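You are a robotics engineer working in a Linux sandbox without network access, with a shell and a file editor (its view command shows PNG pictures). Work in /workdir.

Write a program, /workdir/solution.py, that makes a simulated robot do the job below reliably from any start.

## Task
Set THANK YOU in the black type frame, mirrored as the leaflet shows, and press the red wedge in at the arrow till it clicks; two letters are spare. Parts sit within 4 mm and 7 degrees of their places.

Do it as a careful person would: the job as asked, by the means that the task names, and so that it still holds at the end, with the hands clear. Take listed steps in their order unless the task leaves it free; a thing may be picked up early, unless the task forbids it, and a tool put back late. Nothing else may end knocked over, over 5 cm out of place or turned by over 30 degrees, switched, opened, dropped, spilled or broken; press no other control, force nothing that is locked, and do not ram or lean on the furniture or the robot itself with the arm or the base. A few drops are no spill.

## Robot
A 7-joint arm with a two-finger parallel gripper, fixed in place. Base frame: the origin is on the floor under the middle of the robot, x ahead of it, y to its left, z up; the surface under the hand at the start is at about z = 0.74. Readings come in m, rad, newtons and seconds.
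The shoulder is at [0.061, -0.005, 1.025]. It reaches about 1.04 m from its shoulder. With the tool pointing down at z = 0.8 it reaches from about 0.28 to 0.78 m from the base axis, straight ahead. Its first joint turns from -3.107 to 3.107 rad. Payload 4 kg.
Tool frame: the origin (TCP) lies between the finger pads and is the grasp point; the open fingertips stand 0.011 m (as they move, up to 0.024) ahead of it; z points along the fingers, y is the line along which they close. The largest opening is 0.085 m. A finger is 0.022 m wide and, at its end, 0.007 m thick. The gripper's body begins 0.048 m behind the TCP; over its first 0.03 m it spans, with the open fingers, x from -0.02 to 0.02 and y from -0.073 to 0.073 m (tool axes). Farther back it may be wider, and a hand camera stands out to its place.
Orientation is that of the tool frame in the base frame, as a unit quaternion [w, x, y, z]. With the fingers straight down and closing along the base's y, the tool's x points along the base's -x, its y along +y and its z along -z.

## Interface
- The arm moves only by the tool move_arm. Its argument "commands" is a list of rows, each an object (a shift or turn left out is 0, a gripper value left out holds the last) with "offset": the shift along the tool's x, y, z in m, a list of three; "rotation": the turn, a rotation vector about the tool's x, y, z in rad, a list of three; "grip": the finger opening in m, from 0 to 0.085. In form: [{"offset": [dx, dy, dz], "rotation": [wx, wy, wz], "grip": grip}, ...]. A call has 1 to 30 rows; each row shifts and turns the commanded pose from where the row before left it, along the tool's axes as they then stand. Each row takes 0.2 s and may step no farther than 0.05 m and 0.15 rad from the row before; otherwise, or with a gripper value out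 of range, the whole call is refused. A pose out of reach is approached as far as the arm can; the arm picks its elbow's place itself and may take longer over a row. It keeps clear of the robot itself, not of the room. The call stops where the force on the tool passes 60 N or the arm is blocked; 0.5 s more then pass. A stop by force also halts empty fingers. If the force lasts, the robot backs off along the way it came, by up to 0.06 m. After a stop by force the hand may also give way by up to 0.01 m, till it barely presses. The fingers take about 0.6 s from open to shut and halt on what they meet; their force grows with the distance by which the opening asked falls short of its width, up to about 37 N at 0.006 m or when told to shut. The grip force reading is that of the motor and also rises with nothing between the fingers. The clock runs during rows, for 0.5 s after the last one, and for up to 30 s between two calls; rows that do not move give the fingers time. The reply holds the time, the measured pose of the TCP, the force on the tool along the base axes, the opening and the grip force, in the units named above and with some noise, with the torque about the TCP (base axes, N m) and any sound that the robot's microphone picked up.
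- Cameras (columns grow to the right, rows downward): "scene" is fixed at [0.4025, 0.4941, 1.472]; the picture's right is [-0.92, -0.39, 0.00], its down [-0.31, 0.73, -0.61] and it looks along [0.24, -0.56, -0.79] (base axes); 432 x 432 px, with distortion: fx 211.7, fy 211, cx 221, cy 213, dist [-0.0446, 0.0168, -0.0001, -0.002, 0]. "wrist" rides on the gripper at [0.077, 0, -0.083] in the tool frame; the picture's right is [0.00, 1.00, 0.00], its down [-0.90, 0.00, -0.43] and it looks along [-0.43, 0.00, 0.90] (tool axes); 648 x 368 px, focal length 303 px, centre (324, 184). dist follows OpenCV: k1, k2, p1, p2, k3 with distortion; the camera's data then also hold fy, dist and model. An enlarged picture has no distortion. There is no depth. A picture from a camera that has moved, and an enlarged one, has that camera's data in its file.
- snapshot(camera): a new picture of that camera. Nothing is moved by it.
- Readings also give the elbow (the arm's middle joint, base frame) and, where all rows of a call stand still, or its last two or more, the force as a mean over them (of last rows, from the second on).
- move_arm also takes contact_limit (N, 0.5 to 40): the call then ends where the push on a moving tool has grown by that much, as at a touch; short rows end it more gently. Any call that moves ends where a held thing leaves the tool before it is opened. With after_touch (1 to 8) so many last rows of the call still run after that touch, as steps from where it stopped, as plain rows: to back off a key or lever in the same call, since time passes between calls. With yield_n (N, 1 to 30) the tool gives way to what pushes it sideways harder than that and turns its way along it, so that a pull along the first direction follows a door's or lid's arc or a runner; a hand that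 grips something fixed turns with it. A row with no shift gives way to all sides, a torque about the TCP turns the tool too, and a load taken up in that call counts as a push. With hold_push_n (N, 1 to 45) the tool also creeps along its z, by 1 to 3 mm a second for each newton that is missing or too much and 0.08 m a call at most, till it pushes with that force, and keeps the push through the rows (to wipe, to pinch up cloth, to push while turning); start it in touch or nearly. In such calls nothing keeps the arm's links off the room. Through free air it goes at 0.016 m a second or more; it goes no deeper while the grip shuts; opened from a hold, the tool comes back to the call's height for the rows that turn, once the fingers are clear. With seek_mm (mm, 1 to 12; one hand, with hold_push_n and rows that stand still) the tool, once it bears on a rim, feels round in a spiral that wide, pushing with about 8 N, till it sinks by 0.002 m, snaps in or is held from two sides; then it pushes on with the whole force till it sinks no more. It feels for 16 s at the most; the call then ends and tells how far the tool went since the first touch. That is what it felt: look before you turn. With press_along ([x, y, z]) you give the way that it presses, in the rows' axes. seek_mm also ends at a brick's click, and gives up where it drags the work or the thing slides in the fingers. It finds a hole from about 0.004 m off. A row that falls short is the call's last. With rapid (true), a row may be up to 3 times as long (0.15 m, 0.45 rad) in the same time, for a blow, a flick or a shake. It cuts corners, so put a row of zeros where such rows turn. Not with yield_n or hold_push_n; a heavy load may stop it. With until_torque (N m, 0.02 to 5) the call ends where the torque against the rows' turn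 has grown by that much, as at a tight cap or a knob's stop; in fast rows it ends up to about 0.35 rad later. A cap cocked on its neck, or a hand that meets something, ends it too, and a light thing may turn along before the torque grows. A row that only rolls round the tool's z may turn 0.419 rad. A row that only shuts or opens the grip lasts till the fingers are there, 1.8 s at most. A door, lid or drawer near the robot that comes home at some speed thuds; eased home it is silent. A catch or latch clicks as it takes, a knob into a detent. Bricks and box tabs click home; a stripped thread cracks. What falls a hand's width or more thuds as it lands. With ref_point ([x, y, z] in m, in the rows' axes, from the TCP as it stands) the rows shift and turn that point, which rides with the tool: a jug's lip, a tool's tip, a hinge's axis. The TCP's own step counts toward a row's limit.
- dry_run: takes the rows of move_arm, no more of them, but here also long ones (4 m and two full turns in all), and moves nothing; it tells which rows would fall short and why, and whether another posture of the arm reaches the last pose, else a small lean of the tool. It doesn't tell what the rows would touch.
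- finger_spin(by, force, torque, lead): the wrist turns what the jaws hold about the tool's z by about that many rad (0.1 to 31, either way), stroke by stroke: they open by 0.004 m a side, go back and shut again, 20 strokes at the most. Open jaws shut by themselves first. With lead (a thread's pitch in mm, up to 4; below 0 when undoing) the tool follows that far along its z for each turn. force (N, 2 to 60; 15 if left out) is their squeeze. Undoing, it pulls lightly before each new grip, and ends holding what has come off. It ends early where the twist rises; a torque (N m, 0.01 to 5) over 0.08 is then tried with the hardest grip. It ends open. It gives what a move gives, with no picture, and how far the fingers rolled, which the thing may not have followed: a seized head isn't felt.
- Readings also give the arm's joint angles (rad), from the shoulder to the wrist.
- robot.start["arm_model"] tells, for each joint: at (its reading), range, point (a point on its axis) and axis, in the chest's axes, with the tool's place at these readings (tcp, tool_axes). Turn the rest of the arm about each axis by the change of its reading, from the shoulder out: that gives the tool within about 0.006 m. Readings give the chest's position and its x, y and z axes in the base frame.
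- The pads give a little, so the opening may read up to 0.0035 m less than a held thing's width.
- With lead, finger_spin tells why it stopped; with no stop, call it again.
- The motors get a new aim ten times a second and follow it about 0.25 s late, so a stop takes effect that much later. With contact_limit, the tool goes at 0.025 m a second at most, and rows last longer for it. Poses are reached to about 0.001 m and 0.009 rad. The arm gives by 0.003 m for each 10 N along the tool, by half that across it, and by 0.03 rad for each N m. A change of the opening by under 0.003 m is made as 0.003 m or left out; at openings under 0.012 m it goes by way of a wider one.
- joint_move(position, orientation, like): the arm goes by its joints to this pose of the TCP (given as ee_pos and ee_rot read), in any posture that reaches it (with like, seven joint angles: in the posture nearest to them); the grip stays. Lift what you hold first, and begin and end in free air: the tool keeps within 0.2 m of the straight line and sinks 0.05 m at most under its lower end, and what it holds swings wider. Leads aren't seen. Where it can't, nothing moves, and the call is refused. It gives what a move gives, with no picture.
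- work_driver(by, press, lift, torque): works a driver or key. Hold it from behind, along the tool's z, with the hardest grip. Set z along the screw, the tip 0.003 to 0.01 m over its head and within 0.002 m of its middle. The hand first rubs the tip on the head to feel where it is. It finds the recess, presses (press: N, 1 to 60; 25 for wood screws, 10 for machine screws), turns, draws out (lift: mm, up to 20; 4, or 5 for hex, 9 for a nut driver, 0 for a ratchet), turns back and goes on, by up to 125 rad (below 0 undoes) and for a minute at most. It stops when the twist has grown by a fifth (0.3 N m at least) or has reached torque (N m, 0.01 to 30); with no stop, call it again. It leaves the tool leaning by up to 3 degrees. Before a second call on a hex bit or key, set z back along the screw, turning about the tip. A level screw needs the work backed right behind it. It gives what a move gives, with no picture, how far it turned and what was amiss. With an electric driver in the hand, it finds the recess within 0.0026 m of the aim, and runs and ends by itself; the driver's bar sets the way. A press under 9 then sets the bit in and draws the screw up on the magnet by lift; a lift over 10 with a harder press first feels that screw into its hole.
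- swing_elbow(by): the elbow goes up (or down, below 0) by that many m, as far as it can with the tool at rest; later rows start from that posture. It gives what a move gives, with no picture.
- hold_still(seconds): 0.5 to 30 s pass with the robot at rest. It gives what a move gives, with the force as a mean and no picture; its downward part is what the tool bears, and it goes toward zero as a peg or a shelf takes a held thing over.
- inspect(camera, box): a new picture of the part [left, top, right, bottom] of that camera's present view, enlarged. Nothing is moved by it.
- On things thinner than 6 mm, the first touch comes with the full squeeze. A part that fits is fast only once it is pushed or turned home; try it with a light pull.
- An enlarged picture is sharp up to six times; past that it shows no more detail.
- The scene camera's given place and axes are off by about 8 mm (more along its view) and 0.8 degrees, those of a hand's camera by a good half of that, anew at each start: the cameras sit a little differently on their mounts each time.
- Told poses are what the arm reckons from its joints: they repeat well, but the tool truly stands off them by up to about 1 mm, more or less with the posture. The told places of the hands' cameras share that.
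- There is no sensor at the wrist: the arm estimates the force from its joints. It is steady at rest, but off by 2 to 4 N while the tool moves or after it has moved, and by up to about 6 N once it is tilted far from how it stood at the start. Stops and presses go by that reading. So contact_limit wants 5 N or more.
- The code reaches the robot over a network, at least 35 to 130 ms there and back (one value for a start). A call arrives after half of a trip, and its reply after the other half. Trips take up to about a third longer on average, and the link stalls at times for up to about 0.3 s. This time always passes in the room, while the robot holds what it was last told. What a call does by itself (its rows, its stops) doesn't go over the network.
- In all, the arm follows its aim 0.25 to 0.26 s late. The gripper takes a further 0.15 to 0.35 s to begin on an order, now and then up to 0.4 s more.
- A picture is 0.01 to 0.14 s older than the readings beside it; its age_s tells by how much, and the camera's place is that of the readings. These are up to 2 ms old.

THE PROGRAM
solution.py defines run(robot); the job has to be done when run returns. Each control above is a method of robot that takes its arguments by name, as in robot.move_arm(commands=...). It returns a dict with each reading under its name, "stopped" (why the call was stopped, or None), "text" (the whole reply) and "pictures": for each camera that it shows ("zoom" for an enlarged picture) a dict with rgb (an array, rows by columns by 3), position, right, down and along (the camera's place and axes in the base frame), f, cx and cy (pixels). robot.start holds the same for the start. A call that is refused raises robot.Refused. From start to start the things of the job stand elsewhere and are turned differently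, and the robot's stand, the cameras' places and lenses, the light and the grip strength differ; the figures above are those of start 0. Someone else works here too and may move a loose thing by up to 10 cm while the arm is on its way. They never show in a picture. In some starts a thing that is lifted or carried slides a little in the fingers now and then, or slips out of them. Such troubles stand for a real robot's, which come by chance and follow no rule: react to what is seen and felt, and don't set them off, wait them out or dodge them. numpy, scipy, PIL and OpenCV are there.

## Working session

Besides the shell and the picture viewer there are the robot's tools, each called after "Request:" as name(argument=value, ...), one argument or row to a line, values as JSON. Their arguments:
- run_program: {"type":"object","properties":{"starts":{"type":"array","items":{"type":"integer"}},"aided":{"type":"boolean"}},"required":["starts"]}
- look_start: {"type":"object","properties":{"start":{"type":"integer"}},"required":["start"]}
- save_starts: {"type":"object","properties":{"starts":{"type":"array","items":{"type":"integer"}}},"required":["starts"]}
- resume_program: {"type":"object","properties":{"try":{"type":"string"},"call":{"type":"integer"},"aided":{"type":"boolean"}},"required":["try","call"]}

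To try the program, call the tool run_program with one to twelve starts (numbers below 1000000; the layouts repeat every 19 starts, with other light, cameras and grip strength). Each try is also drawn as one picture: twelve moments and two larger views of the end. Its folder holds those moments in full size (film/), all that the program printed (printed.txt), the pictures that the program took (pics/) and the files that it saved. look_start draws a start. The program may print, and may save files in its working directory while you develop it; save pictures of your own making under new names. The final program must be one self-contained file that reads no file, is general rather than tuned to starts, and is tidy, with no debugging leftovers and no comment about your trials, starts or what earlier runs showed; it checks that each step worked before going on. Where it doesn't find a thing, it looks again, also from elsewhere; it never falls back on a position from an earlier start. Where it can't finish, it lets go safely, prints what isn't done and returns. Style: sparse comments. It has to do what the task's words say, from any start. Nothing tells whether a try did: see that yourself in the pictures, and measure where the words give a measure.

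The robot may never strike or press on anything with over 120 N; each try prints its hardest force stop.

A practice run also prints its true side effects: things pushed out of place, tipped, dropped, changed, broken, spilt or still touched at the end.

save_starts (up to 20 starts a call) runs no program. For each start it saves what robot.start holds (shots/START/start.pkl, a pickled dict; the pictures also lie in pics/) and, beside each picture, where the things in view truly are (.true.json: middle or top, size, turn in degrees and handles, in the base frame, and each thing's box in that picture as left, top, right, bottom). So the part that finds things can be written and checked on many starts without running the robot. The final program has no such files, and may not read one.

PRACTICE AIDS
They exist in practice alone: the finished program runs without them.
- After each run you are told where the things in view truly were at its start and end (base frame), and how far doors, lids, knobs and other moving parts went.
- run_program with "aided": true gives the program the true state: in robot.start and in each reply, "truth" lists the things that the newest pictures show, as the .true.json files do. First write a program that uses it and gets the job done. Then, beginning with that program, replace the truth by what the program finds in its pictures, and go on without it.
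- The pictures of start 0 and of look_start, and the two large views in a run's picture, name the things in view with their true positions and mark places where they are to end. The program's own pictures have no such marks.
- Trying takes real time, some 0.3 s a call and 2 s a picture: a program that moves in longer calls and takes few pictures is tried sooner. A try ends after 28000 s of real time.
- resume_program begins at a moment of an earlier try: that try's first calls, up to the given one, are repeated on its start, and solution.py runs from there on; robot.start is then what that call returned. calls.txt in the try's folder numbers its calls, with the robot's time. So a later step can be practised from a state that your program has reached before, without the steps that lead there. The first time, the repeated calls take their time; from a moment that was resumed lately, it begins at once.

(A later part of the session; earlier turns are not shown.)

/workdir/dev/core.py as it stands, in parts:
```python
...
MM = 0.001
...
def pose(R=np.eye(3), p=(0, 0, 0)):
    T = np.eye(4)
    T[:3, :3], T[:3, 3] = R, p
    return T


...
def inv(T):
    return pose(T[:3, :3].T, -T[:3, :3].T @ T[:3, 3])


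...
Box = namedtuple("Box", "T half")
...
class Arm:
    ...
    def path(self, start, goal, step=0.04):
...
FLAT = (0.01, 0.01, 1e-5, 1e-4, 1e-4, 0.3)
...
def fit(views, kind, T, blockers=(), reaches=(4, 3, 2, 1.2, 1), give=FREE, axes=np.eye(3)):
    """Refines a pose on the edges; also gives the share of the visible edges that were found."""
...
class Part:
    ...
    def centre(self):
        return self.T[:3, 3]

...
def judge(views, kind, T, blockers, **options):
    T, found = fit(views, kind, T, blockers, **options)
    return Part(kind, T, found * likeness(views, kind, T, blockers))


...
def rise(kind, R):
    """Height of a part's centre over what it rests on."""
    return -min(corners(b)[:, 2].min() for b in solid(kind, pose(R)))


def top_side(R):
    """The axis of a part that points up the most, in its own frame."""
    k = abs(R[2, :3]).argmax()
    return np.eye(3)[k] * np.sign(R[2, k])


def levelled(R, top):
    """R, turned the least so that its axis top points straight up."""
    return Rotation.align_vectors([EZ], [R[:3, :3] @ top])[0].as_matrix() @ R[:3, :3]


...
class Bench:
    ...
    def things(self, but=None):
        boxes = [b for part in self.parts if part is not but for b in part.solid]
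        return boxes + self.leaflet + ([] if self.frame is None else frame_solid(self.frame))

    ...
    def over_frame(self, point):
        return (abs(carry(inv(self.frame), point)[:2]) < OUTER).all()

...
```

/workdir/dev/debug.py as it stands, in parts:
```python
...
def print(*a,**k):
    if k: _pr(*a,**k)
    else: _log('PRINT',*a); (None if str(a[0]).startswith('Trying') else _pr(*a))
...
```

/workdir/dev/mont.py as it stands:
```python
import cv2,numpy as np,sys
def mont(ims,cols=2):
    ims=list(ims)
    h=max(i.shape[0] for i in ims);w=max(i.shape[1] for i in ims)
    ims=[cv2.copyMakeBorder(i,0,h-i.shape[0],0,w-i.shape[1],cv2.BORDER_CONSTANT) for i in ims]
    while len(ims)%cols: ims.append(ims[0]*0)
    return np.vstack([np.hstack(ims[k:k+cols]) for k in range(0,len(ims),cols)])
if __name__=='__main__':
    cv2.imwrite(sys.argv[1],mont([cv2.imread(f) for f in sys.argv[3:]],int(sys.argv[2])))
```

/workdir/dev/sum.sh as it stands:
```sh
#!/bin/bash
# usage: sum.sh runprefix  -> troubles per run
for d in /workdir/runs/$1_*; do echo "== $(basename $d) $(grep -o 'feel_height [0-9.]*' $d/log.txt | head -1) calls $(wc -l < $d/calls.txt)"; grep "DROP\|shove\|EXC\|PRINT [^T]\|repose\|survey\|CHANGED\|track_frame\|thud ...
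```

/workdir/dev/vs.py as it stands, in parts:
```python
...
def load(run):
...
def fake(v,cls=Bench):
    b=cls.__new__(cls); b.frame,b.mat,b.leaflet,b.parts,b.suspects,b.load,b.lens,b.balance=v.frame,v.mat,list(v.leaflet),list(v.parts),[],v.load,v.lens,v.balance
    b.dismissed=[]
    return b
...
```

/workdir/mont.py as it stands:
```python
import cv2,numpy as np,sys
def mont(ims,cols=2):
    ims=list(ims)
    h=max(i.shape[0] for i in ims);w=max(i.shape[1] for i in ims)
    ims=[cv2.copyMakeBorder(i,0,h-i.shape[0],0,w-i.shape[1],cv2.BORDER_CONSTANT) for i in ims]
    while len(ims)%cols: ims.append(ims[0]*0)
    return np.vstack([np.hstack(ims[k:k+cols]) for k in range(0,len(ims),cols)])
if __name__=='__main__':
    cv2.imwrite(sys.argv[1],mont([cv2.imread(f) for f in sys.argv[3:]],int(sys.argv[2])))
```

```bash
cd /workdir; dev/sum.sh 016 150 34
```

```text
== 016_start1 feel_height 755.32 calls 724
[113] DROP A [32.61 40.81 71.51]
[115]   EXC fill Trouble('practice drop') [ 0.92 -0.53 -0.87] [-1.4, 0.3, -0.4]
[157] DROP block [198.2  -58.23  63.52]
[159]   EXC put_down Trouble('practice drop') [-0.17 -0.11 -0.  ] [0.5, 0.7, -1.1]
[328] DROP U [-146.59   12.36   71.88]
[330]   EXC fill Trouble('practice drop') [ 1.26 -0.13 -0.57] [1.3, 1.1, 0.1]
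[375] DROP O [79.18  9.7  71.38]
[377]   EXC fill Trouble('practice drop') [0.69 1.15 0.08] [0.2, 0.3, -0.4]
[419] DROP block [195.13 -50.62  62.55]
[421]   EXC put_down Trouble('practice drop') [ 0.14 -0.14  0.54] [0.5, -0.7, 0.2]
[470]   short by [0.29 0.61] q [ 1.94  0.6   1.13  2.28  0.39  0.62 -1.92] goal [0.31 0.44 0.9 ] [-6. 52. -0.] at [-40.  43.   1.] [ 0.64 -1.07  1.1  
[471] repose  (0.0s)
[472] survey bar0.62 Y0.82 V0.82 heart0.87 wedge0.81 E0.83 K0.66 N0.58 A0.58 H0.60 T0.65 bar0.87 heart0.83 U0.77 suspects [(1.0, [0.58, -0.13])] (5.6s
[609] DROP bar [-152.02  -54.56   67.91]
[611]   EXC fill Trouble('practice drop') [-1.1   0.45 -0.52] [-1.0, 1.2, -0.4]
== 016_start10 feel_height 754.72 calls 581
[97] DROP A [172.03 -81.34  63.27]
[99]   EXC put_down Trouble('practice drop') [-1.23 -0.88 -0.61] [0.4, -0.6, -0.2]
[166] DROP H [-96.48 -26.    72.08]
[168]   EXC fill Trouble('practice drop') [-0.47 -0.27 -0.22] [0.3, -0.8, 0.7]
[330] DROP O [346.81  62.28  63.87]
[332]   EXC put_down Trouble('practice drop') [-0.19 -0.26  0.4 ] [0.7, -1.1, 0.9]
[449] DROP bar [-100.81  -67.52   68.26]
[451]   EXC fill Trouble('practice drop') [-0.51  0.28 -0.57] [-1.1, 0.8, 0.8]
[513] DROP wedge [-131.69  -50.49   67.75]
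[515]   EXC put_down Trouble('practice drop') [-0.27  0.87  0.41] [-1.0, -0.9, 0.1]
== 016_start14 feel_height 755.52 calls 703
[56] track_frame moved 1.2 [616.52 -34.1 ] -89.90 (0.9s)
[67] DROP N [-300.42  -11.81   65.88]
[69]   EXC put_down Trouble('practice drop') [-0.24  0.78  1.19] [0.8, -1.0, -0.7]
[78] track_frame moved 1.9 [615.44 -35.68] -90.05 (0.5s)
[91] DROP N [-174.29   12.51   72.69]
[93]   EXC fill Trouble('practice drop') [ 0.16 -0.56  0.19] [0.5, 0.3, 0.3]
[99] track_frame moved 1.5 [615.93 -34.27] -89.88 (0.3s)
[186] track_frame moved 1.1 [615.88 -33.98] -89.78 (0.6s)
[216]   EXC fill Trouble('stopped in row 20: the held thing left the tool') [0. 0. 0.] [-0.7, -1.8, 0.1]
[262]   load CHANGED [0.21 0.34 2.21] [ 0.   0.5 -0. ]
[263] track_frame moved 1.7 [615.94 -34.97] -89.89 (0.0s)
[275] track_frame moved 1.2 [615.96 -33.76] -89.75 (0.5s)
[279]   EXC take Trouble('H is no longer where it was') [0.03 0.16 0.26] [-0.1, -0.7, -1.0]
[297]   load CHANGED [0.68 0.33 1.25] [-0.   0.6  0. ]
[308] track_frame moved 1.1 [615.86 -33.73] -89.77 (0.6s)
[323] track_frame moved 1.4 [615.85 -35.12] -89.90 (0.0s)
[337] track_frame moved 1.3 [615.84 -33.81] -89.78 (0.5s)
[353] DROP bar [ 3.27 -3.54 70.24]
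[355]   EXC fill Trouble('practice drop') [1.55 0.18 0.47] [1.0, 0.1, 0.2]
[384] track_frame moved 1.3 [616.08 -34.9 ] -89.95 (0.3s)
[396] track_frame moved 1.2 [616.08 -33.75] -89.84 (0.4s)
[459] track_frame moved 1.1 [615.47 -33.91] -90.02 (0.5s)
[471] DROP O [  3.59 -10.66  71.65]
[473]   EXC fill Trouble('practice drop') [-0.66 -0.13 -0.02] [0.6, -0.2, -1.4]
[508] track_frame moved 1.0 [615.78 -33.76] -89.75 (0.4s)
[536] track_frame moved 1.3 [615.58 -33.48] -90.03 (0.5s)
[555] track_frame moved 1.6 [616.84 -34.5 ] -89.78 (0.0s)
[568] track_frame moved 1.9 [615.06 -33.8 ] -89.83 (0.3s)
[579] track_frame moved 1.5 [616.51 -34.05] -89.92 (0.7s)
[596] DROP wedge [-159.17  -83.88   58.28]
[598]   EXC put_down Trouble('practice drop') [ 0.05 -0.19  0.17] [0.8, -2.7, -1.7]
[626] DROP wedge [-19.8  -48.03  72.69]
[628]   EXC fill Trouble('practice drop') [ 0.05  0.38 -0.42] [-0.3, -0.8, -1.3]
[659]   load CHANGED [-0.87  0.3   0.57] [ 0.  -2.8 -0. ]
== 016_start16 feel_height 755.02 calls 625
[63] DROP K [ 50.76 -34.87  70.48]
[65]   EXC fill Trouble('practice drop') [-0.75  0.43 -0.71] [-1.5, -1.6, 0.0]
[126]   load CHANGED [-0.13  0.2   3.61] [-0.   1.3  0. ]
[149] DROP N [-20.79  34.32  74.2 ]
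[151]   EXC fill Trouble('practice drop') [0.42 0.22 1.43] [-0.1, -1.8, 0.9]
[360]   load CHANGED [-1.58  0.21  2.7 ] [-0.  -0.4  0. ]
[460] DROP bar [ 29.97 -56.22  69.54]
[462]   EXC fill Trouble('practice drop') [ 0.03 -0.67  0.24] [-2.0, -1.8, 0.1]
[495] survey wedge0.81 V0.80 E0.82 K0.62 N0.56 A0.57 H0.59 T0.65 bar0.84 heart0.65 U0.62 O0.63 Y0.64 heart0.79 bar0.98 suspects [(0.19, [0.44, -0.01])
[565]   short by [0.02 0.09] q [ 3.06 -1.32  1.95  1.49  1.57  2.05 -2.77] goal [0.57 0.03 0.81] [-90.  53.   0.] at [-86.  50.   0.] [ 0.79 -0.78  1.
[566]   EXC repose Trouble('it found no way there; nothing moved')
[570]   short by [0.02 0.09] q [ 3.06 -1.33  1.96  1.48  1.57  2.05 -2.77] goal [0.57 0.03 0.81] [-90.  53.   0.] at [-86.  50.   0.] [ 0.79 -0.78  1.
[571]   EXC repose Trouble('it found no way there; nothing moved')
[575]   short by [0.02 0.07] q [ 3.06 -1.33  1.96  1.47  1.58  2.05 -2.78] goal [0.57 0.03 0.81] [-90.  53.   0.] at [-87.  51.   0.] [ 0.79 -0.78  1.
[576]   EXC repose Trouble('it found no way there; nothing moved')
[580]   short by [0.02 0.07] q [ 3.06 -1.34  1.97  1.48  1.58  2.05 -2.78] goal [0.57 0.03 0.81] [-90.  53.   0.] at [-87.  51.   0.] [ 0.79 -0.78  1.
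[581]   EXC repose Trouble('it found no way there; nothing moved')
[585]   short by [0.01 0.07] q [ 3.06 -1.34  1.97  1.47  1.58  2.05 -2.79] goal [0.57 0.03 0.81] [-90.  53.   0.] at [-87.  51.   0.] [ 0.79 -0.78  1.
[586]   EXC repose Trouble('it found no way there; nothing moved')
[590]   short by [0.01 0.06] q [ 3.06 -1.34  1.97  1.46  1.58  2.05 -2.79] goal [0.57 0.03 0.81] [-90.  53.   0.] at [-88.  51.   0.] [ 0.79 -0.78  1.
[591]   EXC repose Trouble('it found no way there; nothing moved')
[595]   short by [0.01 0.06] q [ 3.06 -1.35  1.97  1.46  1.58  2.05 -2.79] goal [0.57 0.03 0.81] [-90.  53.   0.] at [-88.  51.   0.] [ 0.79 -0.78  1.
[596]   EXC repose Trouble('it found no way there; nothing moved')
[600]   short by [0.01 0.06] q [ 3.06 -1.35  1.97  1.45  1.58  2.05 -2.79] goal [0.57 0.03 0.81] [-90.  53.   0.] at [-88.  51.   0.] [ 0.79 -0.78  1.
[601]   EXC repose Trouble('it found no way there; nothing moved')
[605]   short by [0.01 0.06] q [ 3.06 -1.35  1.97  1.45  1.58  2.05 -2.79] goal [0.57 0.03 0.81] [-90.  53.   0.] at [-88.  51.   0.] [ 0.79 -0.78  1.
[606]   EXC repose Trouble('it found no way there; nothing moved')
[610]   short by [0.01 0.05] q [ 3.06 -1.35  1.97  1.45  1.58  2.05 -2.8 ] goal [0.57 0.03 0.81] [-90.  53.   0.] at [-89.  50.   1.] [ 0.79 -0.78  1.
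[611]   EXC repose Trouble('it found no way there; nothing moved')
[615]   short by [0.01 0.05] q [ 3.06 -1.35  1.97  1.45  1.58  2.04 -2.8 ] goal [0.57 0.03 0.81] [-90.  53.   0.] at [-89.  50.   1.] [ 0.79 -0.78  1.
[616]   EXC repose Trouble('it found no way there; nothing moved')
[620]   short by [0.01 0.05] q [ 3.06 -1.36  1.98  1.45  1.58  2.04 -2.8 ] goal [0.57 0.03 0.81] [-90.  53.   0.] at [-89.  50.   1.] [ 0.79 -0.78  1.
[621]   EXC repose Trouble('it found no way there; nothing moved')
[625]   short by [0.01 0.04] q [ 3.06 -1.36  1.98  1.44  1.58  2.05 -2.8 ] goal [0.57 0.03 0.81] [-90.  53.   0.] at [-89.  51.   1.] [ 0.79 -0.78  1.
== 016_start3 feel_height 755.02 calls 770
[69]   load CHANGED [-1.12  0.57  4.8 ] [-0.   1.8  0. ]
[70]   EXC fill Trouble('N has slid too far in the fingers') [ 0.59 -0.14 -0.79] [-1.3, -0.8, -0.2]
[96] DROP N [-33.23  19.71  72.59]
[98]   EXC fill Trouble('practice drop') [ 0.2  -0.43  0.1 ] [-0.6, 0.3, 0.2]
[131]   load CHANGED [-0.43  0.5   0.24] [ 0.  -2.1 -0. ]
[160]   load CHANGED [-2.55  0.26  4.75] [-0.   6.6 -0. ]
[196]   EXC take Trouble('A is no longer where it was') [-0.51  0.15 -1.67] [-0.6, -1.3, -0.8]
[232] DROP A [106.18 -78.29  72.02]
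[234]   EXC fill Trouble('practice drop') [ 0.41  0.21 -0.29] [-0.4, -1.1, -1.2]
[254] DROP A [19.69 16.5  70.03]
[256]   EXC fill Trouble('practice drop') [ 0.4  -0.04 -1.06] [-1.0, -0.3, -0.6]
[299] DROP H [-27.99 116.75  71.43]
[301]   EXC fill Trouble('practice drop') [-0.13 -0.26 -0.53] [0.2, -0.8, -1.6]
[318] DROP H [21.72 41.5  71.73]
[320]   EXC fill Trouble('practice drop') [-0.73 -0.1  -0.46] [0.1, -0.9, 0.6]
[362]   load CHANGED [-1.19  0.38  1.16] [ 0.  -3.8 -0. ]
[404] DROP T [108.17  -1.5   72.32]
[406]   EXC fill Trouble('practice drop') [-0.08 -0.73 -0.48] [-0.8, -1.2, -0.2]
[515] DROP U [-103.24   19.25   72.75]
[517]   EXC fill Trouble('practice drop') [-0.18 -0.03  0.34] [0.6, -1.8, -0.1]
[559]   EXC put_down Trouble('stopped in row 5: the held thing left the tool') [0. 0. 0.] [0.2, -0.2, -1.5]
[633]   load CHANGED [-1.37  0.42  2.5 ] [-0.  -2.8  0. ]
== 016_start4 feel_height 755.32 calls 997
[60] track_frame moved 1.9 [616.23  14.11] -90.01 (0.6s)
[69] DROP K [-45.7   34.47  73.18]
[71]   EXC fill Trouble('practice drop') [0.47 0.23 0.11] [-0.8, 0.6, 0.2]
[113] track_frame moved 1.2 [615.27  15.83] -90.05 (0.0s)
[154] track_frame moved 1.0 [615.71  14.73] -90.06 (0.9s)
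[210] track_frame moved 1.4 [616.23  14.26] -89.99 (0.4s)
[221] DROP T [-82.25 -48.82  71.38]
[223]   EXC put_down Trouble('practice drop') [ 0.48  0.53 -0.5 ] [0.4, 0.7, 0.6]
[285] track_frame moved 1.3 [615.84  15.67] -90.05 (0.0s)
[301] track_frame moved 1.2 [616.56  16.68] -89.96 (0.5s)
[310] DROP T [-39.14 -22.44  72.77]
[312]   EXC put_down Trouble('practice drop') [ 0.46 -0.09  0.69] [-0.1, 0.3, 0.7]
[318] track_frame moved 2.4 [615.57  14.51] -89.94 (0.4s)
[364]   load CHANGED [-0.06 -0.07  2.71] [-0.  -1.5  0. ]
[380] track_frame moved 1.5 [616.65  16.57] -89.87 (0.5s)
[391] DROP T [-55.31 -34.73  73.88]
[393]   EXC put_down Trouble('practice drop') [-1.21 -0.39  1.29] [-0.2, 0.5, 1.6]
[402] track_frame moved 1.7 [616.14  14.94] -89.85 (0.7s)
[421]   load CHANGED [ 1.09 -0.06  0.93] [0.  0.4 0. ]
[461]   EXC put_down Trouble('no free way') [ 0.48 -0.27  0.61] [0.6, 1.1, -0.3]
[515] DROP T [98.95  0.51 71.28]
[517]   EXC fill Trouble('practice drop') [-0.05  0.13 -1.02] [0.7, 0.7, 1.2]
[541]   load CHANGED [ 4.89  0.13 -1.2 ] [-0.   7.8  0. ]
[591] DROP bar [ 3.95 -4.28 68.88]
[593]   EXC fill Trouble('practice drop') [0.62 0.28 0.2 ] [1.2, 0.3, 0.4]
[637] DROP bar [-174.21  -96.24   66.18]
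[639]   EXC put_down Trouble('practice drop') [-0.32  0.29  1.08] [1.1, 0.4, 0.3]
[660]   load CHANGED [ 2.15  0.12 -0.91] [-0.   0.6 -0. ]
[678] track_frame moved 1.3 [616.12  15.32] -89.99 (0.0s)
[693] track_frame moved 1.1 [616.7   14.33] -89.85 (0.3s)
[757] track_frame moved 1.2 [615.96  15.34] -89.84 (0.0s)
[784]   load CHANGED [-0.62  0.1   2.98] [ 0.   1.4 -0. ]
[797] track_frame moved 1.1 [616.49  14.98] -89.86 (0.9s)
[848] track_frame moved 1.1 [616.3   14.69] -89.87 (0.8s)
```

```bash
cd /workdir; grep -v "tip \[" runs/016_start4/log.txt | awk -F'[][]' '$2>=150' | grep -v "recover\|PRINT Try" | cut -c1-210 | head -150
```

```text
[154] track_frame moved 1.0 [615.71  14.73] -90.06 (0.9s)
[154] review K d(-0.5 -1.2 2.6) a0 s0.49 | N d(-0.9 -0.4 1.6) a0 s0.46 | A d(-1.2 -1.2 2.3) a0 s0.48 (2.7s)
[156] examine H [0.73 0.01 0.76] -> H@[733.36   8.65 760.32] top[0 0 1] yaw154 tilt0 s0.86 nv1 (0.8s)
[165] take H@[733.31   9.24 760.33] top[0 0 1] yaw155 tilt0 s0.86 ang [-26.  -0.  -0.] w30 o41 gap30.0 strain0.28 (0.2s)
[180] review K d(-0.4 -1.0 2.2) a0 s0.51 | N d(-0.7 -0.6 1.4) a0 s0.48 | A d(-0.8 -0.6 1.4) a0 s0.43 | H d(-1.1 -1.0 2.1) a0 s0.52 (2.9s)
[182] examine T [ 0.67 -0.2   0.76] -> T@[ 668.46 -202.24  760.32] top[0 0 1] yaw105 tilt0 s0.85 nv1 (0.8s)
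[190] take T@[ 667.99 -201.18  760.32] top[0 0 1] yaw105 tilt0 s0.85 ang [-75.   0.  -0.] w30 o41 gap30.0 strain0.00 (0.1s)
[210] track_frame moved 1.4 [616.23  14.26] -89.99 (0.4s)
[210] review K d(-1.1 -0.9 2.3) a0 s0.50 | STRAY N@[651.62  38.7  768.78] top[0 0 1] yaw88 tilt5 s0.51 | STRAY A@[651.88  16.41 768.3 ] top[0 0 1] yaw-90 tilt0 s0.52 | STRAY H@[651.9   -7.17 768.25] top[0 0 1] 
[212] examine T [ 0.65 -0.03  0.77] -> T@[652.36 -32.46 765.32] top[0 0 1] yaw-90 tilt0 s0.81 nv1 (0.8s)
[220] take T@[652.23 -32.4  765.32] top[0 0 1] yaw-90 tilt0 s0.81 ang [-90.   0.  -0.] w30 o41 gap30.0 strain0.00 (0.1s)
[221] DROP T [-82.25 -48.82  71.38]
[223]   EXC put_down Trouble('practice drop') [ 0.48  0.53 -0.5 ] [0.4, 0.7, 0.6]
[229] review K d(-0.7 -1.5 2.0) a1 s0.48 | N d(-0.8 -0.7 1.5) a0 s0.44 | A d(-1.1 -1.7 1.8) a0 s0.41 | H d(-1.7 -1.2 2.3) a0 s0.47 (2.3s)
[243] examine None [0.57 0.12 0.76] -> block@[565.   120.51 762.32] top[-1  0  0] yaw-178 tilt0 s0.64 nv3 (21.3s)
[253] examine block [0.56 0.12 0.76] -> block@[565.01 120.27 762.32] top[-1  0  0] yaw13 tilt0 s0.69 nv3 (1.5s)
[261] take block@[565.23 120.28 762.33] top[-1  0  0] yaw51 tilt0 s0.69 ang [102. -37.  -0.] w30 o41 gap30.0 strain0.00 (0.2s)
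[271] put_down block@[491.03 256.25 760.5 ] top[0 0 1] yaw-60 tilt0 s0.00 (0.1s)
[273] examine block [0.49 0.26 0.76] -> T@[491.74 255.6  760.32] top[0 0 1] yaw120 tilt0 s0.77 nv1 (0.8s)
[281] take T@[491.09 256.6  760.32] top[0 0 1] yaw120 tilt0 s0.77 ang [-60.   0.  -0.] w30 o41 gap30.0 strain0.00 (0.1s)
[285] track_frame moved 1.3 [615.84  15.67] -90.05 (0.0s)
[301] track_frame moved 1.2 [616.56  16.68] -89.96 (0.5s)
[301] review STRAY K@[652.04  63.41 768.7 ] top[0 0 1] yaw-91 tilt0 s0.56 | STRAY N@[652.01  39.8  768.64] top[0 0 1] yaw90 tilt0 s0.51 | STRAY A@[652.3   16.34 768.23] top[0 0 1] yaw-90 tilt0 s0.53 | STRAY H@[
[303] examine T [ 0.65 -0.03  0.77] -> T@[652.41 -32.41 765.33] top[0 0 1] yaw-90 tilt0 s0.80 nv1 (0.8s)
[309] take T@[652.42 -32.27 765.34] top[0 0 1] yaw-90 tilt0 s0.80 ang [-90.   0.  -0.] w30 o41 gap30.0 strain0.00 (0.1s)
[310] DROP T [-39.14 -22.44  72.77]
[312]   EXC put_down Trouble('practice drop') [ 0.46 -0.09  0.69] [-0.1, 0.3, 0.7]
[318] track_frame moved 2.4 [615.57  14.51] -89.94 (0.4s)
[318] review K d(-0.9 -0.7 2.2) a0 s0.50 | N d(-1.1 0.1 1.6) a0 s0.45 | A d(-1.3 -0.5 1.8) a0 s0.40 | H d(-1.9 -0.0 2.3) a0 s0.49 | STRAY T@[594.14  55.6  767.6 ] top[0 0 1] yaw-89 tilt0 s0.56 (3.6s)
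[323] examine T [0.59 0.06 0.77] -> T@[594.31  55.95 765.34] top[0 0 1] yaw-89 tilt0 s0.92 nv1 (0.8s)
[329] take T@[594.2   56.77 765.34] top[0 0 1] yaw-89 tilt0 s0.92 ang [-89.   0.  -0.] w30 o41 gap30.0 strain0.00 (0.1s)
[345] review K d(-0.2 -1.6 2.2) a0 s0.47 | N d(-0.5 -0.4 1.4) a0 s0.43 | A d(-0.9 -1.6 1.7) a1 s0.41 | H d(-1.2 -0.3 1.7) a0 s0.45 | T d(-0.7 -0.4 2.3) a0 s0.49 (2.9s)
[354] examine bar [0.5  0.21 0.76] -> bar@[497.48 206.02 758.32] top[0 0 1] yaw-159 tilt0 s0.68 nv3 (1.9s)
[362] take bar@[497.3  206.04 758.33] top[0 0 1] yaw-159 tilt0 s0.68 ang [21. -0. -0.] w14 o25 gap14.0 strain0.00 (0.3s)
[364]   load CHANGED [-0.06 -0.07  2.71] [-0.  -1.5  0. ]
[380] track_frame moved 1.5 [616.65  16.57] -89.87 (0.5s)
[380] review STRAY K@[652.12  63.54 768.47] top[0 0 1] yaw-90 tilt0 s0.56 | STRAY N@[652.14  39.94 768.25] top[0 0 1] yaw90 tilt0 s0.50 | STRAY A@[652.32  16.4  768.01] top[0 0 1] yaw-90 tilt0 s0.51 | STRAY H@[
[382] examine T [ 0.65 -0.03  0.77] -> T@[653.05 -32.86 765.32] top[0 0 1] yaw-90 tilt0 s0.89 nv1 (0.6s)
[390] take T@[652.79 -31.97 765.32] top[0 0 1] yaw-90 tilt0 s0.89 ang [-90.   0.  -0.] w30 o41 gap30.0 strain0.00 (0.2s)
[391] DROP T [-55.31 -34.73  73.88]
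[393]   EXC put_down Trouble('practice drop') [-1.21 -0.39  1.29] [-0.2, 0.5, 1.6]
[402] track_frame moved 1.7 [616.14  14.94] -89.85 (0.7s)
[402] review K d(-0.3 -1.5 2.4) a1 s0.47 | N d(-0.7 -1.5 1.9) a0 s0.43 | A d(-1.0 -1.8 2.3) a0 s0.41 | H d(-1.5 -1.5 2.6) a1 s0.46 | STRAY bar@[612.23  15.29 763.32] top[0 0 1] yaw-89 tilt1 s0.42 (3.1s)
[411] examine bar [0.61 0.01 0.76] -> bar@[612.32  15.55 763.32] top[0 0 1] yaw-90 tilt1 s0.57 nv3 (8.7s)
[418] take bar@[612.18  16.19 763.33] top[0 0 1] yaw-90 tilt1 s0.57 ang [-90. -52.   0.] w14 o19 gap14.0 strain0.00 (0.3s)
[421]   load CHANGED [ 1.09 -0.06  0.93] [0.  0.4 0. ]
[427] put_down bar@[515.55 195.8  757.09] top[0 0 1] yaw120 tilt1 s0.00 (0.7s)
[440] examine None [0.58 0.04 0.77] -> block@[580.4   39.48 770.33] top[-1  0  0] yaw176 tilt3 s0.62 nv3 (19.6s)
[453] examine block [0.58 0.04 0.77] -> block@[580.85  39.54 767.91] top[-1  0  0] yaw90 tilt3 s0.73 nv3 (3.9s)
[461] take block@[580.99  39.75 767.33] top[-1  0  0] yaw159 tilt0 s0.73 ang [-90. -40.  -0.] w30 o41 gap30.0 strain0.00 (0.2s)
[461]   EXC put_down Trouble('no free way') [ 0.48 -0.27  0.61] [0.6, 1.1, -0.3]
[476] review K d(-0.3 -1.3 2.3) a0 s0.48 | N d(-0.6 -0.4 1.4) a0 s0.45 | A d(-0.9 -1.2 1.7) a0 s0.39 | H d(-1.4 -0.4 2.0) a0 s0.48 (3.2s)
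[490] examine block [ 0.59 -0.1   0.76] -> block@[ 591.15 -104.08  762.33] top[-1  0  0] yaw-125 tilt0 s0.56 nv3 (1.5s)
[497] take block@[ 591.06 -104.02  762.33] top[-1  0  0] yaw-109 tilt0 s0.56 ang [-90. -37.  -0.] w30 o41 gap30.0 strain0.00 (0.2s)
[505] put_down block@[ 540.56 -194.05  760.8 ] top[0 0 1] yaw90 tilt0 s0.00 (0.2s)
[507] examine block [ 0.54 -0.19  0.76] -> T@[ 540.66 -193.04  760.32] top[0 0 1] yaw90 tilt0 s0.76 nv1 (0.8s)
[513] take T@[ 540.75 -193.6   760.33] top[0 0 1] yaw90 tilt0 s0.76 ang [90.  0.  0.] w30 o41 gap30.0 strain0.00 (0.1s)
[515] DROP T [98.95  0.51 71.28]
[517]   EXC fill Trouble('practice drop') [-0.05  0.13 -1.02] [0.7, 0.7, 1.2]
[527] review K d(-0.6 -1.8 2.5) a0 s0.45 | N d(-1.0 -0.7 1.8) a0 s0.43 | A d(-1.3 -1.7 2.0) a0 s0.38 | H d(-1.8 -0.7 2.4) a0 s0.49 (4.5s)
[531] examine T [ 0.62 -0.08  0.76] -> T@[616.79 -84.24 760.32] top[0 0 1] yaw-36 tilt0 s0.87 nv1 (0.8s)
[539] take T@[618.65 -80.76 760.32] top[0 0 1] yaw-36 tilt0 s0.87 ang [-126.  -43.   -0.] w24 o35 gap24.0 strain0.00 (0.2s)
[541]   load CHANGED [ 4.89  0.13 -1.2 ] [-0.   7.8  0. ]
[547] put_down T@[ 515.89 -223.72  759.85] top[0 0 1] yaw-30 tilt1 s0.00 (0.4s)
[549] examine T [ 0.52 -0.22  0.76] -> T@[ 515.68 -223.5   760.32] top[0 0 1] yaw-31 tilt0 s0.86 nv1 (0.8s)
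[555] take T@[ 515.91 -223.16  760.32] top[0 0 1] yaw-31 tilt0 s0.86 ang [-31.  -0.  -0.] w30 o41 gap30.0 strain0.00 (0.2s)
[573] review K d(-0.4 -1.8 2.8) a0 s0.47 | N d(-0.8 -0.9 2.2) a1 s0.45 | A d(-1.1 -1.4 2.2) a0 s0.39 | H d(-1.6 -1.9 2.5) a0 s0.42 | T d(-2.0 -2.1 2.9) a1 s0.47 (3.2s)
[581] examine bar [0.52 0.2  0.76] -> bar@[515.62 195.53 758.32] top[0 0 1] yaw119 tilt0 s0.65 nv3 (9.4s)
[590] take bar@[515.52 195.74 758.32] top[0 0 1] yaw119 tilt0 s0.65 ang [119.   0.   0.] w14 o25 gap14.0 strain0.00 (0.9s)
[591] DROP bar [ 3.95 -4.28 68.88]
[593]   EXC fill Trouble('practice drop') [0.62 0.28 0.2 ] [1.2, 0.3, 0.4]
[602] review K d(-1.1 -1.2 2.9) a0 s0.56 | N d(-1.4 -1.3 2.9) a0 s0.48 | A d(-1.7 -1.1 2.4) a0 s0.50 | H d(-2.3 -1.3 2.7) a0 s0.48 | STRAY T@[652.33 -30.6  768.45] top[0 0 1] yaw-90 tilt0 s0.53 | STRAY bar@[614
[606] examine T [ 0.65 -0.03  0.77] -> T@[653.05 -32.06 765.32] top[0 0 1] yaw-90 tilt0 s0.79 nv1 (0.7s)
[615] take T@[652.93 -31.94 765.32] top[0 0 1] yaw-90 tilt0 s0.79 ang [-90.   0.  -0.] w30 o41 gap30.0 strain0.00 (0.2s)
[623] put_down T@[541.16 135.92 760.53] top[0 0 1] yaw-90 tilt0 s0.00 (0.1s)
[629] examine bar [0.61 0.01 0.76] -> bar@[612.04  12.42 769.23] top[0 0 1] yaw90 tilt6 s0.76 nv3 (1.8s)
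[636] take bar@[612.09  12.38 768.54] top[0 0 1] yaw90 tilt5 s0.76 ang [-90.   6.   0.] w14 o19 gap14.0 strain0.00 (0.2s)
[637] DROP bar [-174.21  -96.24   66.18]
[639]   EXC put_down Trouble('practice drop') [-0.32  0.29  1.08] [1.1, 0.4, 0.3]
[645] review K d(-1.3 -1.7 2.8) a0 s0.52 | N d(-1.5 -1.1 2.3) a0 s0.47 | A d(-1.8 -1.3 2.4) a0 s0.44 | STRAY H@[652.13  -7.36 768.35] top[0 0 1] yaw90 tilt0 s0.49 (2.9s)
[649] examine H [ 0.65 -0.01  0.77] -> H@[652.81  -7.82 765.32] top[0 0 1] yaw90 tilt0 s0.93 nv1 (0.8s)
[657] take H@[652.67  -6.03 765.33] top[0 0 1] yaw90 tilt0 s0.93 ang [-90. -26.  -0.] w30 o41 gap30.0 strain0.00 (0.2s)
[660]   load CHANGED [ 2.15  0.12 -0.91] [-0.   0.6 -0. ]
[664] put_down H@[ 590.01 -103.98  760.4 ] top[0 0 1] yaw-90 tilt1 s0.00 (0.5s)
[667] examine H [ 0.59 -0.1   0.76] -> H@[ 589.91 -104.16  760.32] top[0 0 1] yaw90 tilt0 s0.87 nv1 (0.8s)
[675] take H@[ 589.85 -105.2   760.32] top[0 0 1] yaw90 tilt0 s0.87 ang [90.  0.  0.] w30 o41 gap30.0 strain0.00 (0.1s)
[678] track_frame moved 1.3 [616.12  15.32] -89.99 (0.0s)
[693] track_frame moved 1.1 [616.7   14.33] -89.85 (0.3s)
[693] review STRAY K@[652.08  63.89 768.83] top[0 0 1] yaw-90 tilt0 s0.58 | STRAY N@[652.14  40.09 768.66] top[0 0 1] yaw90 tilt0 s0.52 | STRAY A@[652.37  16.55 768.3 ] top[0 0 1] yaw-90 tilt0 s0.55 | STRAY H@[
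[695] examine H [ 0.65 -0.01  0.77] -> H@[653.02  -8.11 765.33] top[0 0 1] yaw90 tilt0 s0.84 nv1 (0.5s)
[701] take H@[652.53  -7.65 765.33] top[0 0 1] yaw90 tilt0 s0.84 ang [-90.  -0.  -0.] w30 o41 gap30.0 strain0.00 (0.1s)
[710] put_down H@[ 589.9  -104.89  760.23] top[0 0 1] yaw-90 tilt0 s0.00 (0.1s)
[713] examine A [0.65 0.02 0.77] -> A@[651.7   15.23 765.33] top[0 0 1] yaw-90 tilt0 s0.92 nv1 (0.8s)
[720] take A@[651.71  15.2  765.33] top[0 0 1] yaw-90 tilt0 s0.92 ang [90.  0.  0.] w30 o41 gap30.0 strain0.00 (0.1s)
[727] put_down A@[ 515.66 -194.53  760.33] top[0 0 1] yaw-90 tilt0 s0.00 (0.1s)
[729] examine N [0.65 0.04 0.77] -> N@[652.44  41.3  765.33] top[0 0 1] yaw90 tilt0 s0.91 nv1 (0.8s)
[736] take N@[652.45  41.36 765.33] top[0 0 1] yaw90 tilt0 s0.91 ang [90. 34.  0.] w30 o41 gap30.0 strain0.00 (0.1s)
[746] put_down N@[490.5  256.8  760.49] top[0 0 1] yaw-60 tilt0 s0.00 (0.3s)
[748] examine K [0.65 0.06 0.77] -> K@[652.53  63.84 765.33] top[0 0 1] yaw-90 tilt0 s0.89 nv1 (0.8s)
[754] take K@[652.14  64.34 765.33] top[0 0 1] yaw-90 tilt0 s0.89 ang [-90.  -0.  -0.] w30 o41 gap30.0 strain0.00 (0.2s)
[757] track_frame moved 1.2 [615.96  15.34] -89.84 (0.0s)
[771] review K d(-0.3 -1.5 2.2) a1 s0.54 (2.1s)
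[773] examine N [0.49 0.26 0.76] -> N@[490.45 256.71 760.32] top[0 0 1] yaw120 tilt0 s0.86 nv1 (0.9s)
[782] take N@[490.38 256.83 762.54] top[0 0 1] yaw119 tilt0 s0.86 ang [-60.   0.  -0.] w30 o41 gap30.0 strain0.00 (0.1s)
[784]   load CHANGED [-0.62  0.1   2.98] [ 0.   1.4 -0. ]
[797] track_frame moved 1.1 [616.49  14.98] -89.86 (0.9s)
[797] review K d(-0.5 -1.2 2.1) a1 s0.47 | N d(-0.5 -0.9 2.0) a0 s0.49 (2.2s)
[799] examine A [ 0.52 -0.2   0.76] -> A@[ 515.66 -195.51  760.32] top[0 0 1] yaw-90 tilt0 s0.86 nv1 (0.8s)
[807] take A@[ 515.3  -194.73  760.32] top[0 0 1] yaw-90 tilt0 s0.86 ang [-90.   0.  -0.] w30 o41 gap30.0 strain0.00 (0.1s)
[824] review K d(-0.5 -1.5 2.1) a1 s0.48 | N d(-0.6 -0.4 1.5) a0 s0.45 | A d(-0.9 -1.5 2.3) a0 s0.48 (2.5s)
[826] examine H [ 0.59 -0.1   0.76] -> H@[ 590.31 -105.21  760.32] top[0 0 1] yaw90 tilt0 s0.87 nv1 (0.8s)
[832] take H@[ 590.02 -104.65  760.33] top[0 0 1] yaw89 tilt0 s0.87 ang [-90.   0.  -0.] w30 o41 gap30.0 strain0.00 (0.1s)
[848] track_frame moved 1.1 [616.3   14.69] -89.87 (0.8s)
[848] review K d(-1.1 -0.9 2.1) a0 s0.50 | N d(-1.2 -0.4 1.5) a0 s0.45 | A d(-1.4 -1.0 1.9) a0 s0.42 | H d(-1.9 -0.6 2.2) a0 s0.50 (2.8s)
[850] examine T [0.54 0.14 0.76] -> T@[540.27 135.99 760.32] top[0 0 1] yaw-90 tilt0 s0.86 nv1 (0.8s)
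[858] take T@[539.95 136.7  760.32] top[0 0 1] yaw-91 tilt0 s0.86 ang [-90.   0.   0.] w30 o41 gap30.0 strain0.00 (0.2s)
[877] review K d(-0.6 -1.4 2.3) a0 s0.50 | N d(-0.8 -0.6 1.7) a0 s0.46 | A d(-1.1 -1.3 2.2) a0 s0.41 | H d(-1.5 -1.4 2.2) a0 s0.47 | T d(-1.4 -1.3 2.5) a0 s0.47 (3.0s)
[884] examine bar [0.52 0.19 0.76] -> bar@[519.94 187.46 758.32] top[0 0 1] yaw-118 tilt0 s0.64 nv3 (4.7s)
[892] take bar@[519.93 187.69 758.33] top[0 0 1] yaw-118 tilt0 s0.64 ang [62.  0. -0.] w14 o25 gap14.0 strain0.00 (0.8s)
[895]   load CHANGED [-0.06 -0.03  2.64] [ 0.  -1.7  0. ]
[910] track_frame moved 1.1 [616.74  14.58] -89.85 (0.3s)
[910] review STRAY K@[652.14  63.88 768.56] top[0 0 1] yaw-91 tilt0 s0.57 | STRAY N@[652.54  40.08 767.89] top[0 0 1] yaw90 tilt1 s0.55 | STRAY A@[652.29  16.61 768.39] top[0 0 1] yaw-90 tilt0 s0.51 | STRAY H@[
[912] examine T [ 0.65 -0.03  0.77] -> T@[653.39 -32.59 765.32] top[0 0 1] yaw-90 tilt0 s0.88 nv1 (0.8s)
[920] take T@[652.99 -32.21 765.32] top[0 0 1] yaw-92 tilt0 s0.88 ang [-90.   0.  -0.] w30 o41 gap30.0 strain0.00 (0.1s)
[927] put_down T@[540.02 136.25 760.42] top[0 0 1] yaw-90 tilt0 s0.00 (0.1s)
[929] examine H [ 0.65 -0.01  0.77] -> H@[652.26  -7.81 765.32] top[0 0 1] yaw90 tilt0 s0.84 nv1 (0.9s)
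[936] take H@[652.28  -7.55 765.32] top[0 0 1] yaw90 tilt0 s0.84 ang [-90.  -0.  -0.] w30 o41 gap30.0 strain0.00 (0.2s)
[945] put_down H@[ 590.1  -103.9   760.32] top[0 0 1] yaw-90 tilt0 s0.00 (0.1s)
[948] examine A [0.65 0.02 0.77] -> A@[652.84  16.76 765.32] top[0 0 1] yaw-90 tilt0 s0.91 nv1 (0.9s)
[954] take A@[652.82  16.73 765.32] top[0 0 1] yaw-90 tilt0 s0.91 ang [90. 26.  0.] w30 o41 gap30.0 strain0.00 (0.1s)
[961] put_down A@[516.39 196.24 760.14] top[0 0 1] yaw120 tilt0 s0.00 (0.1s)
[963] examine N [0.65 0.04 0.77] -> N@[652.87  40.08 765.32] top[0 0 1] yaw90 tilt0 s0.89 nv1 (0.9s)
[971] take N@[652.52  42.3  765.32] top[0 0 1] yaw90 tilt0 s0.89 ang [-90. -26.  -0.] w30 o41 gap30.0 strain0.00 (0.1s)
[973]   load CHANGED [ 2.39  0.15 -1.19] [-0.   1.1 -0. ]
[978] put_down N@[490.   256.53 760.17] top[0 0 1] yaw-60 tilt1 s0.00 (0.5s)
[981] examine K [0.65 0.06 0.77] -> K@[652.12  65.2  765.32] top[0 0 1] yaw-90 tilt0 s0.89 nv1 (0.8s)
[989] take K@[652.37  65.11 765.32] top[0 0 1] yaw-90 tilt0 s0.89 ang [90.  0.  0.] w30 o41 gap30.0 strain0.00 (0.2s)
[995] put_down K@[590.67 165.3  760.22] top[0 0 1] yaw-150 tilt0 s0.00 (0.1s)
[995] PRINT Stopping: no more headway
[997] PRINT Not set: K, N, A, H, T, bar, heart, U, O, Y, heart, bar, wedge
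[997] PRINT The wedge has not clicked in.
```

```bash
cd /workdir; grep -h "calibrate" runs/016*/log.txt runs/014*/log.txt | cut -c1-150; cat > dev/t_z.py <<'E'
import sys,re,copy; sys.path.insert(0,'/workdir/dev')
from vs import *
L2=(0.01,0.01,0.01,1e-4,1e-4,0.3); F2=(0.01,0.01,0.01,0.01,0.01,0.3)
for run in sys.argv[1:]:
    V=load(run); print(run)
    ns=[int(re.match(r'\[(\d+)\]',l).group(1)) for l in open(f'/workdir/runs/{run}/log.txt') if '] review' in l]
    keys=sorted(V)
    for n in ns[3::5]:
        vs0=[V[k] for k in keys if k<=n][-2:]
        nxt=[V[k] for k in keys if k>n][:1] or vs0[-1:]
        b=fake(nxt[0],Setter)
        bl=[Box(T,h+MM) for p in b.parts for T,h in p.solid]
        for name,give in (('none',None),('flat',FLAT),('level',L2),('free',F2)):
            vs=[copy.copy(v) for v in vs0]; info=''
            for v in vs:
                if give:
                    fr,f=fit([v],'frame',b.frame,bl,give=give); v.camera=b.frame@inv(fr)@v.camera; info+=f" {((fr-b.frame)[:3,3]*1000).round(1)}{f:.2f}"
            out=[]
            for p in b.parts:
                if b.over_frame(p.centre):
                    R=levelled(p.T,top_side(p.T)); T=pose(R,(*p.centre[:2],b.frame[2,3]+rise(p.kind,R)))
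                    q=judge(vs,p.kind,T,b.things(p),reaches=(3,2,1.2,1),give=L2)
                    out.append(f"{p.kind[:2]} {(q.centre[2]-T[2,3])*1000:.1f}/{q.score:.2f}")
            print(n,name,info,' '.join(out[:7]))
E
python3 dev/t_z.py 016_start4 013_start6 016_start14
```

```text
[22] calibrate frame [615.6   65.14 755.32] yaw -89.97 lens [ 5.89  2.4  -9.3 ] bal [0.98 1.   1.  ] (0.6s)
[24] calibrate frame [ 615.23 -133.4   754.72] yaw -89.80 lens [ 2.63 -0.81  1.17] bal [0.98 1.   0.97] (0.9s)
[19] calibrate frame [616.14 -34.92 755.52] yaw -89.96 lens [-5.57  3.31  8.77] bal [0.97 1.   1.01] (0.6s)
[21] calibrate frame [ 615.24 -134.72  755.02] yaw -89.97 lens [ 0.48 -4.4   5.56] bal [1.05 1.   0.97] (0.6s)
[20] calibrate frame [ 615.29 -184.78  755.02] yaw -90.05 lens [-8.16  2.85  3.19] bal [1.03 1.   1.  ] (0.6s)
[22] calibrate frame [615.39  15.39 755.32] yaw -90.05 lens [ 7.04 -0.45 -8.9 ] bal [0.99 1.   1.01] (0.6s)
[20] calibrate frame [615.34 -85.41 755.22] yaw -90.09 lens [-3.27  0.37  4.79] bal [0.97 1.   0.97] (0.6s)
[20] calibrate frame [615.03 -34.7  755.02] yaw -90.05 lens [-2.39  0.34  9.44] bal [1.   1.   0.98] (0.6s)
[24] calibrate frame [ 614.73 -184.85  754.92] yaw -90.04 lens [ 7.63 -1.78 -3.82] bal [1.02 1.   0.95] (1.0s)
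[24] calibrate frame [ 614.94 -135.1   755.02] yaw -90.05 lens [-2.57 -4.97 -3.52] bal [1.02 1.   0.98] (1.0s)
[23] calibrate frame [615.1  -84.26 755.12] yaw -89.98 lens [-2.49 -2.07  7.63] bal [0.97 1.   0.98] (0.7s)
[19] calibrate frame [614.44 -84.   754.22] yaw -89.92 lens [2.1  3.67 0.9 ] bal [0.99 1.   1.02] (0.6s)
[20] calibrate frame [615.12 -84.59 755.12] yaw -89.99 lens [-8.26 -2.92  1.47] bal [0.97 1.   1.  ] (0.6s)
016_start4
154 none  K 1.9/0.67 N 1.7/0.59 A 1.8/0.66
154 flat  [ 0.6 -0.5  0. ]0.93 [0. 0. 0.]0.97 K 0.7/0.70 N 0.5/0.62 A 0.7/0.67
154 level  [ 0.6 -0.4  0.1]0.93 [0.1 0.1 0.8]0.98 K 0.6/0.70 N 0.5/0.61 A 0.8/0.67
154 free  [ 0.6 -0.4  0.1]0.93 [0.1 0.1 0.8]0.98 K 0.7/0.70 N 0.5/0.62 A 0.8/0.67
318 none  K 2.2/0.50 N 1.6/0.45 A 1.8/0.39 H 2.3/0.48 T 2.3/0.56
318 flat  [ 0.1  1.2 -0. ]0.87 [ 1.1 -0.3 -0. ]0.92 K 0.2/0.66 N -0.0/0.61 A 0.0/0.60 H 0.3/0.67 T 0.1/0.80
318 level  [ 0.2  1.3 -0.5]0.94 [ 1.1 -0.3 -0. ]0.92 K 0.5/0.64 N 0.2/0.61 A 0.1/0.60 H 0.3/0.68 T 0.3/0.80
318 free  [ 0.2  1.3 -0.5]0.95 [ 1.1 -0.3 -0. ]0.92 K 0.6/0.64 N 0.4/0.61 A 0.3/0.60 H 0.4/0.66 T 0.4/0.79
527 none  K 1.6/0.69 N 1.4/0.59 A 1.4/0.56 H 1.5/0.72
527 flat  [ 0.4 -0.5  0. ]0.91 [0.1 0.  0. ]0.96 K 0.6/0.70 N 0.4/0.61 A 0.5/0.61 H 0.7/0.75
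527 level  [ 0.4 -0.4  0.1]0.92 [0.2 0.1 0.9]0.98 K 0.6/0.69 N 0.3/0.62 A 0.6/0.57 H 0.8/0.72
527 free  [ 0.4 -0.3  0.1]0.94 [0.2 0.1 0.9]0.98 K 0.9/0.69 N 0.6/0.63 A 0.8/0.57 H 0.9/0.72
771 none  K 2.3/0.71
771 flat  [ 0.2 -0.9  0. ]0.87 [0. 0. 0.]0.97 K 0.8/0.76
771 level  [ 0.1 -0.7  0.4]0.93 [0.  0.1 0.6]0.98 K 0.8/0.76
771 free  [ 0.1 -0.6  0.4]0.93 [0.  0.1 0.6]0.98 K 0.9/0.76
910 none  K 3.3/0.56 N 3.0/0.50 A 3.2/0.51 H 2.6/0.53 T 2.8/0.57 ba -0.4/0.66
910 flat  [-0.2  2.3  0. ]0.91 [ 0.2 -0.1 -0. ]0.92 K 0.8/0.74 N 0.5/0.62 A 0.5/0.66 H 0.4/0.65 T 0.5/0.64 ba -0.3/0.83
910 level  [-0.2  2.3  0.1]0.91 [ 0.3 -0.2 -0.2]0.93 K 0.7/0.74 N 0.5/0.63 A 0.4/0.66 H 0.4/0.65 T 0.6/0.64 ba -0.4/0.84
910 free  [-0.1  2.2  0.1]0.92 [ 0.3 -0.1 -0.1]0.94 K 0.8/0.74 N 0.6/0.63 A 0.6/0.66 H 0.6/0.65 T 0.8/0.64 ba -0.4/0.82
013_start6
153 none  K 1.4/0.63 N 1.2/0.65 A 1.4/0.66 H 1.5/0.66
153 flat  [-0.1  0.2 -0. ]0.96 [ 0.1 -1.   0. ]0.94 K 0.0/0.74 N 0.0/0.73 A 0.1/0.73 H 0.1/0.76
153 level  [-0.1  0.2 -0. ]0.96 [ 0.1 -0.8  0.2]0.96 K 0.1/0.73 N 0.1/0.73 A 0.1/0.73 H 0.1/0.77
153 free  [-0.1  0.2 -0.1]0.97 [ 0.1 -0.8  0.2]0.97 K 0.3/0.73 N 0.3/0.72 A 0.3/0.72 H 0.3/0.76
288 none  K 0.9/0.61 N 0.9/0.58 A 0.5/0.55 H 0.5/0.59 T 0.4/0.63 ba 0.4/0.70 he 0.8/0.68
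288 flat  [0.2 0.2 0. ]0.93 [-0.2 -0.1 -0. ]0.94 K 0.6/0.69 N 0.5/0.64 A 0.2/0.64 H 0.2/0.66 T 0.1/0.70 ba 0.0/0.86 he 0.5/0.79
288 level  [0.1 0.1 0.1]0.94 [-0.1 -0.3 -0.3]0.97 K 0.4/0.69 N 0.3/0.65 A 0.1/0.66 H 0.1/0.68 T 0.2/0.72 ba -0.0/0.87 he 0.3/0.79
288 free  [0.2 0.1 0.1]0.94 [-0.1 -0.3 -0.3]0.97 K 0.4/0.70 N 0.3/0.65 A 0.2/0.66 H 0.2/0.68 T 0.2/0.71 ba -0.0/0.87 he 0.2/0.79
427 none  K 1.6/0.61 N 1.3/0.60 A 1.2/0.60 H 1.5/0.58 T 1.7/0.57 ba 0.9/0.64 he 1.6/0.60
427 flat  [-0.1  0.1 -0. ]0.89 [ 0.1 -1.3  0. ]0.95 K -0.1/0.71 N -0.1/0.70 A -0.2/0.72 H -0.1/0.65 T 0.2/0.67 ba -0.1/0.81 he -0.1/0.77
427 level  [-0.1  0.2 -0.1]0.91 [ 0.1 -1.1  0.2]0.96 K 0.1/0.71 N -0.0/0.71 A -0.2/0.73 H -0.1/0.66 T 0.1/0.68 ba -0.0/0.80 he 0.0/0.76
427 free  [-0.1  0.2 -0.2]0.89 [ 0.1 -1.   0.2]0.97 K 0.3/0.71 N 0.2/0.68 A 0.0/0.71 H 0.1/0.66 T 0.2/0.68 ba -0.0/0.78 he 0.2/0.75
512 none  K 1.9/0.59 N 1.7/0.58 A 1.6/0.59 H 1.9/0.57 T 2.0/0.57 ba 1.1/0.58 he 1.9/0.58
512 flat  [-0.3  0.1 -0. ]0.85 [-0.1 -1.5  0. ]0.94 K -0.0/0.71 N -0.2/0.65 A -0.3/0.67 H -0.0/0.67 T 0.2/0.67 ba -0.1/0.84 he -0.1/0.76
512 level  [-0.2  0.3 -0.3]0.88 [-0.1 -1.5  0. ]0.94 K 0.1/0.71 N -0.1/0.65 A -0.2/0.67 H -0.1/0.67 T 0.1/0.68 ba -0.0/0.83 he 0.0/0.76
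512 free  [-0.2  0.2 -0.3]0.89 [-0.1 -1.4  0.1]0.95 K 0.3/0.71 N 0.2/0.65 A 0.0/0.67 H 0.2/0.67 T 0.2/0.68 ba 0.0/0.78 he 0.2/0.75
016_start14
186 none  K -0.5/0.63 N -0.7/0.63
186 flat  [ 0.4 -0.8  0. ]0.91 [-0.2  0.2 -0. ]0.90 K 0.6/0.74 N 0.5/0.70
186 level  [ 0.4 -0.9  0.2]0.93 [-0.2  0.1 -0.1]0.90 K 0.5/0.75 N 0.4/0.70
186 free  [ 0.3 -0.8  0.1]0.96 [-0.2  0.1  0.1]0.91 K 0.3/0.74 N 0.2/0.70
337 none  K -0.7/0.57 N -0.7/0.53 A -1.0/0.50 H -1.0/0.52 T -0.9/0.57
337 flat  [ 0.3 -1.   0. ]0.87 [-0.2  0.1 -0. ]0.94 K 0.7/0.69 N 0.5/0.60 A 0.4/0.58 H 0.5/0.59 T 0.4/0.67
337 level  [ 0.3 -1.1  0.4]0.94 [-0.2  0.1 -0.1]0.94 K 0.5/0.70 N 0.3/0.61 A 0.4/0.58 H 0.5/0.60 T 0.5/0.67
337 free  [ 0.2 -1.1  0.4]0.95 [-0.2  0.1 -0. ]0.95 K 0.3/0.70 N 0.2/0.61 A 0.2/0.59 H 0.4/0.59 T 0.4/0.68
459 none  K -1.9/0.60 N -2.1/0.58 A -2.0/0.57 H -1.8/0.59 T -1.6/0.64 ba -1.5/0.64 he -1.9/0.70
459 flat  [-0.3 -1.7 -0. ]0.78 [ 0.3  0.2 -0. ]0.92 K 0.3/0.71 N 0.3/0.64 A 0.3/0.64 H 0.5/0.64 T 0.7/0.72 ba -0.2/0.84 he 0.2/0.78
459 level  [-0.2 -1.5 -0.6]0.92 [ 0.3  0.1 -0. ]0.92 K 0.5/0.71 N 0.5/0.64 A 0.4/0.63 H 0.5/0.64 T 0.5/0.71 ba -0.1/0.82 he 0.4/0.77
459 free  [-0.2 -1.4 -0.5]0.92 [0.3 0.1 0. ]0.95 K 0.4/0.71 N 0.3/0.64 A 0.1/0.64 H 0.2/0.65 T 0.3/0.72 ba -0.3/0.83 he 0.3/0.78
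579 none  K -1.7/0.69 N -1.5/0.63 A -1.6/0.55 H -1.5/0.60 T -1.4/0.69 ba 0.7/0.81 he -1.9/0.70
579 flat  [-0.9  0.7 -0. ]0.88 [0. 0. 0.]0.93 K 0.4/0.73 N 0.4/0.66 A 0.2/0.60 H 0.1/0.66 T -0.0/0.77 ba 3.5/0.77 he 0.6/0.79
579 level  [-0.9  0.5 -0.3]0.90 [0.3 0.  1.4]0.95 K 0.5/0.74 N 0.5/0.66 A 0.7/0.60 H 0.7/0.65 T 0.7/0.75 ba 5.1/0.76 he 0.4/0.83
579 free  [-0.9  0.4 -0.2]0.92 [0.3 0.1 1.4]0.95 K 0.1/0.72 N 0.1/0.65 A 0.4/0.58 H 0.6/0.64 T 0.6/0.74 ba 5.1/0.75 he 0.2/0.80
```

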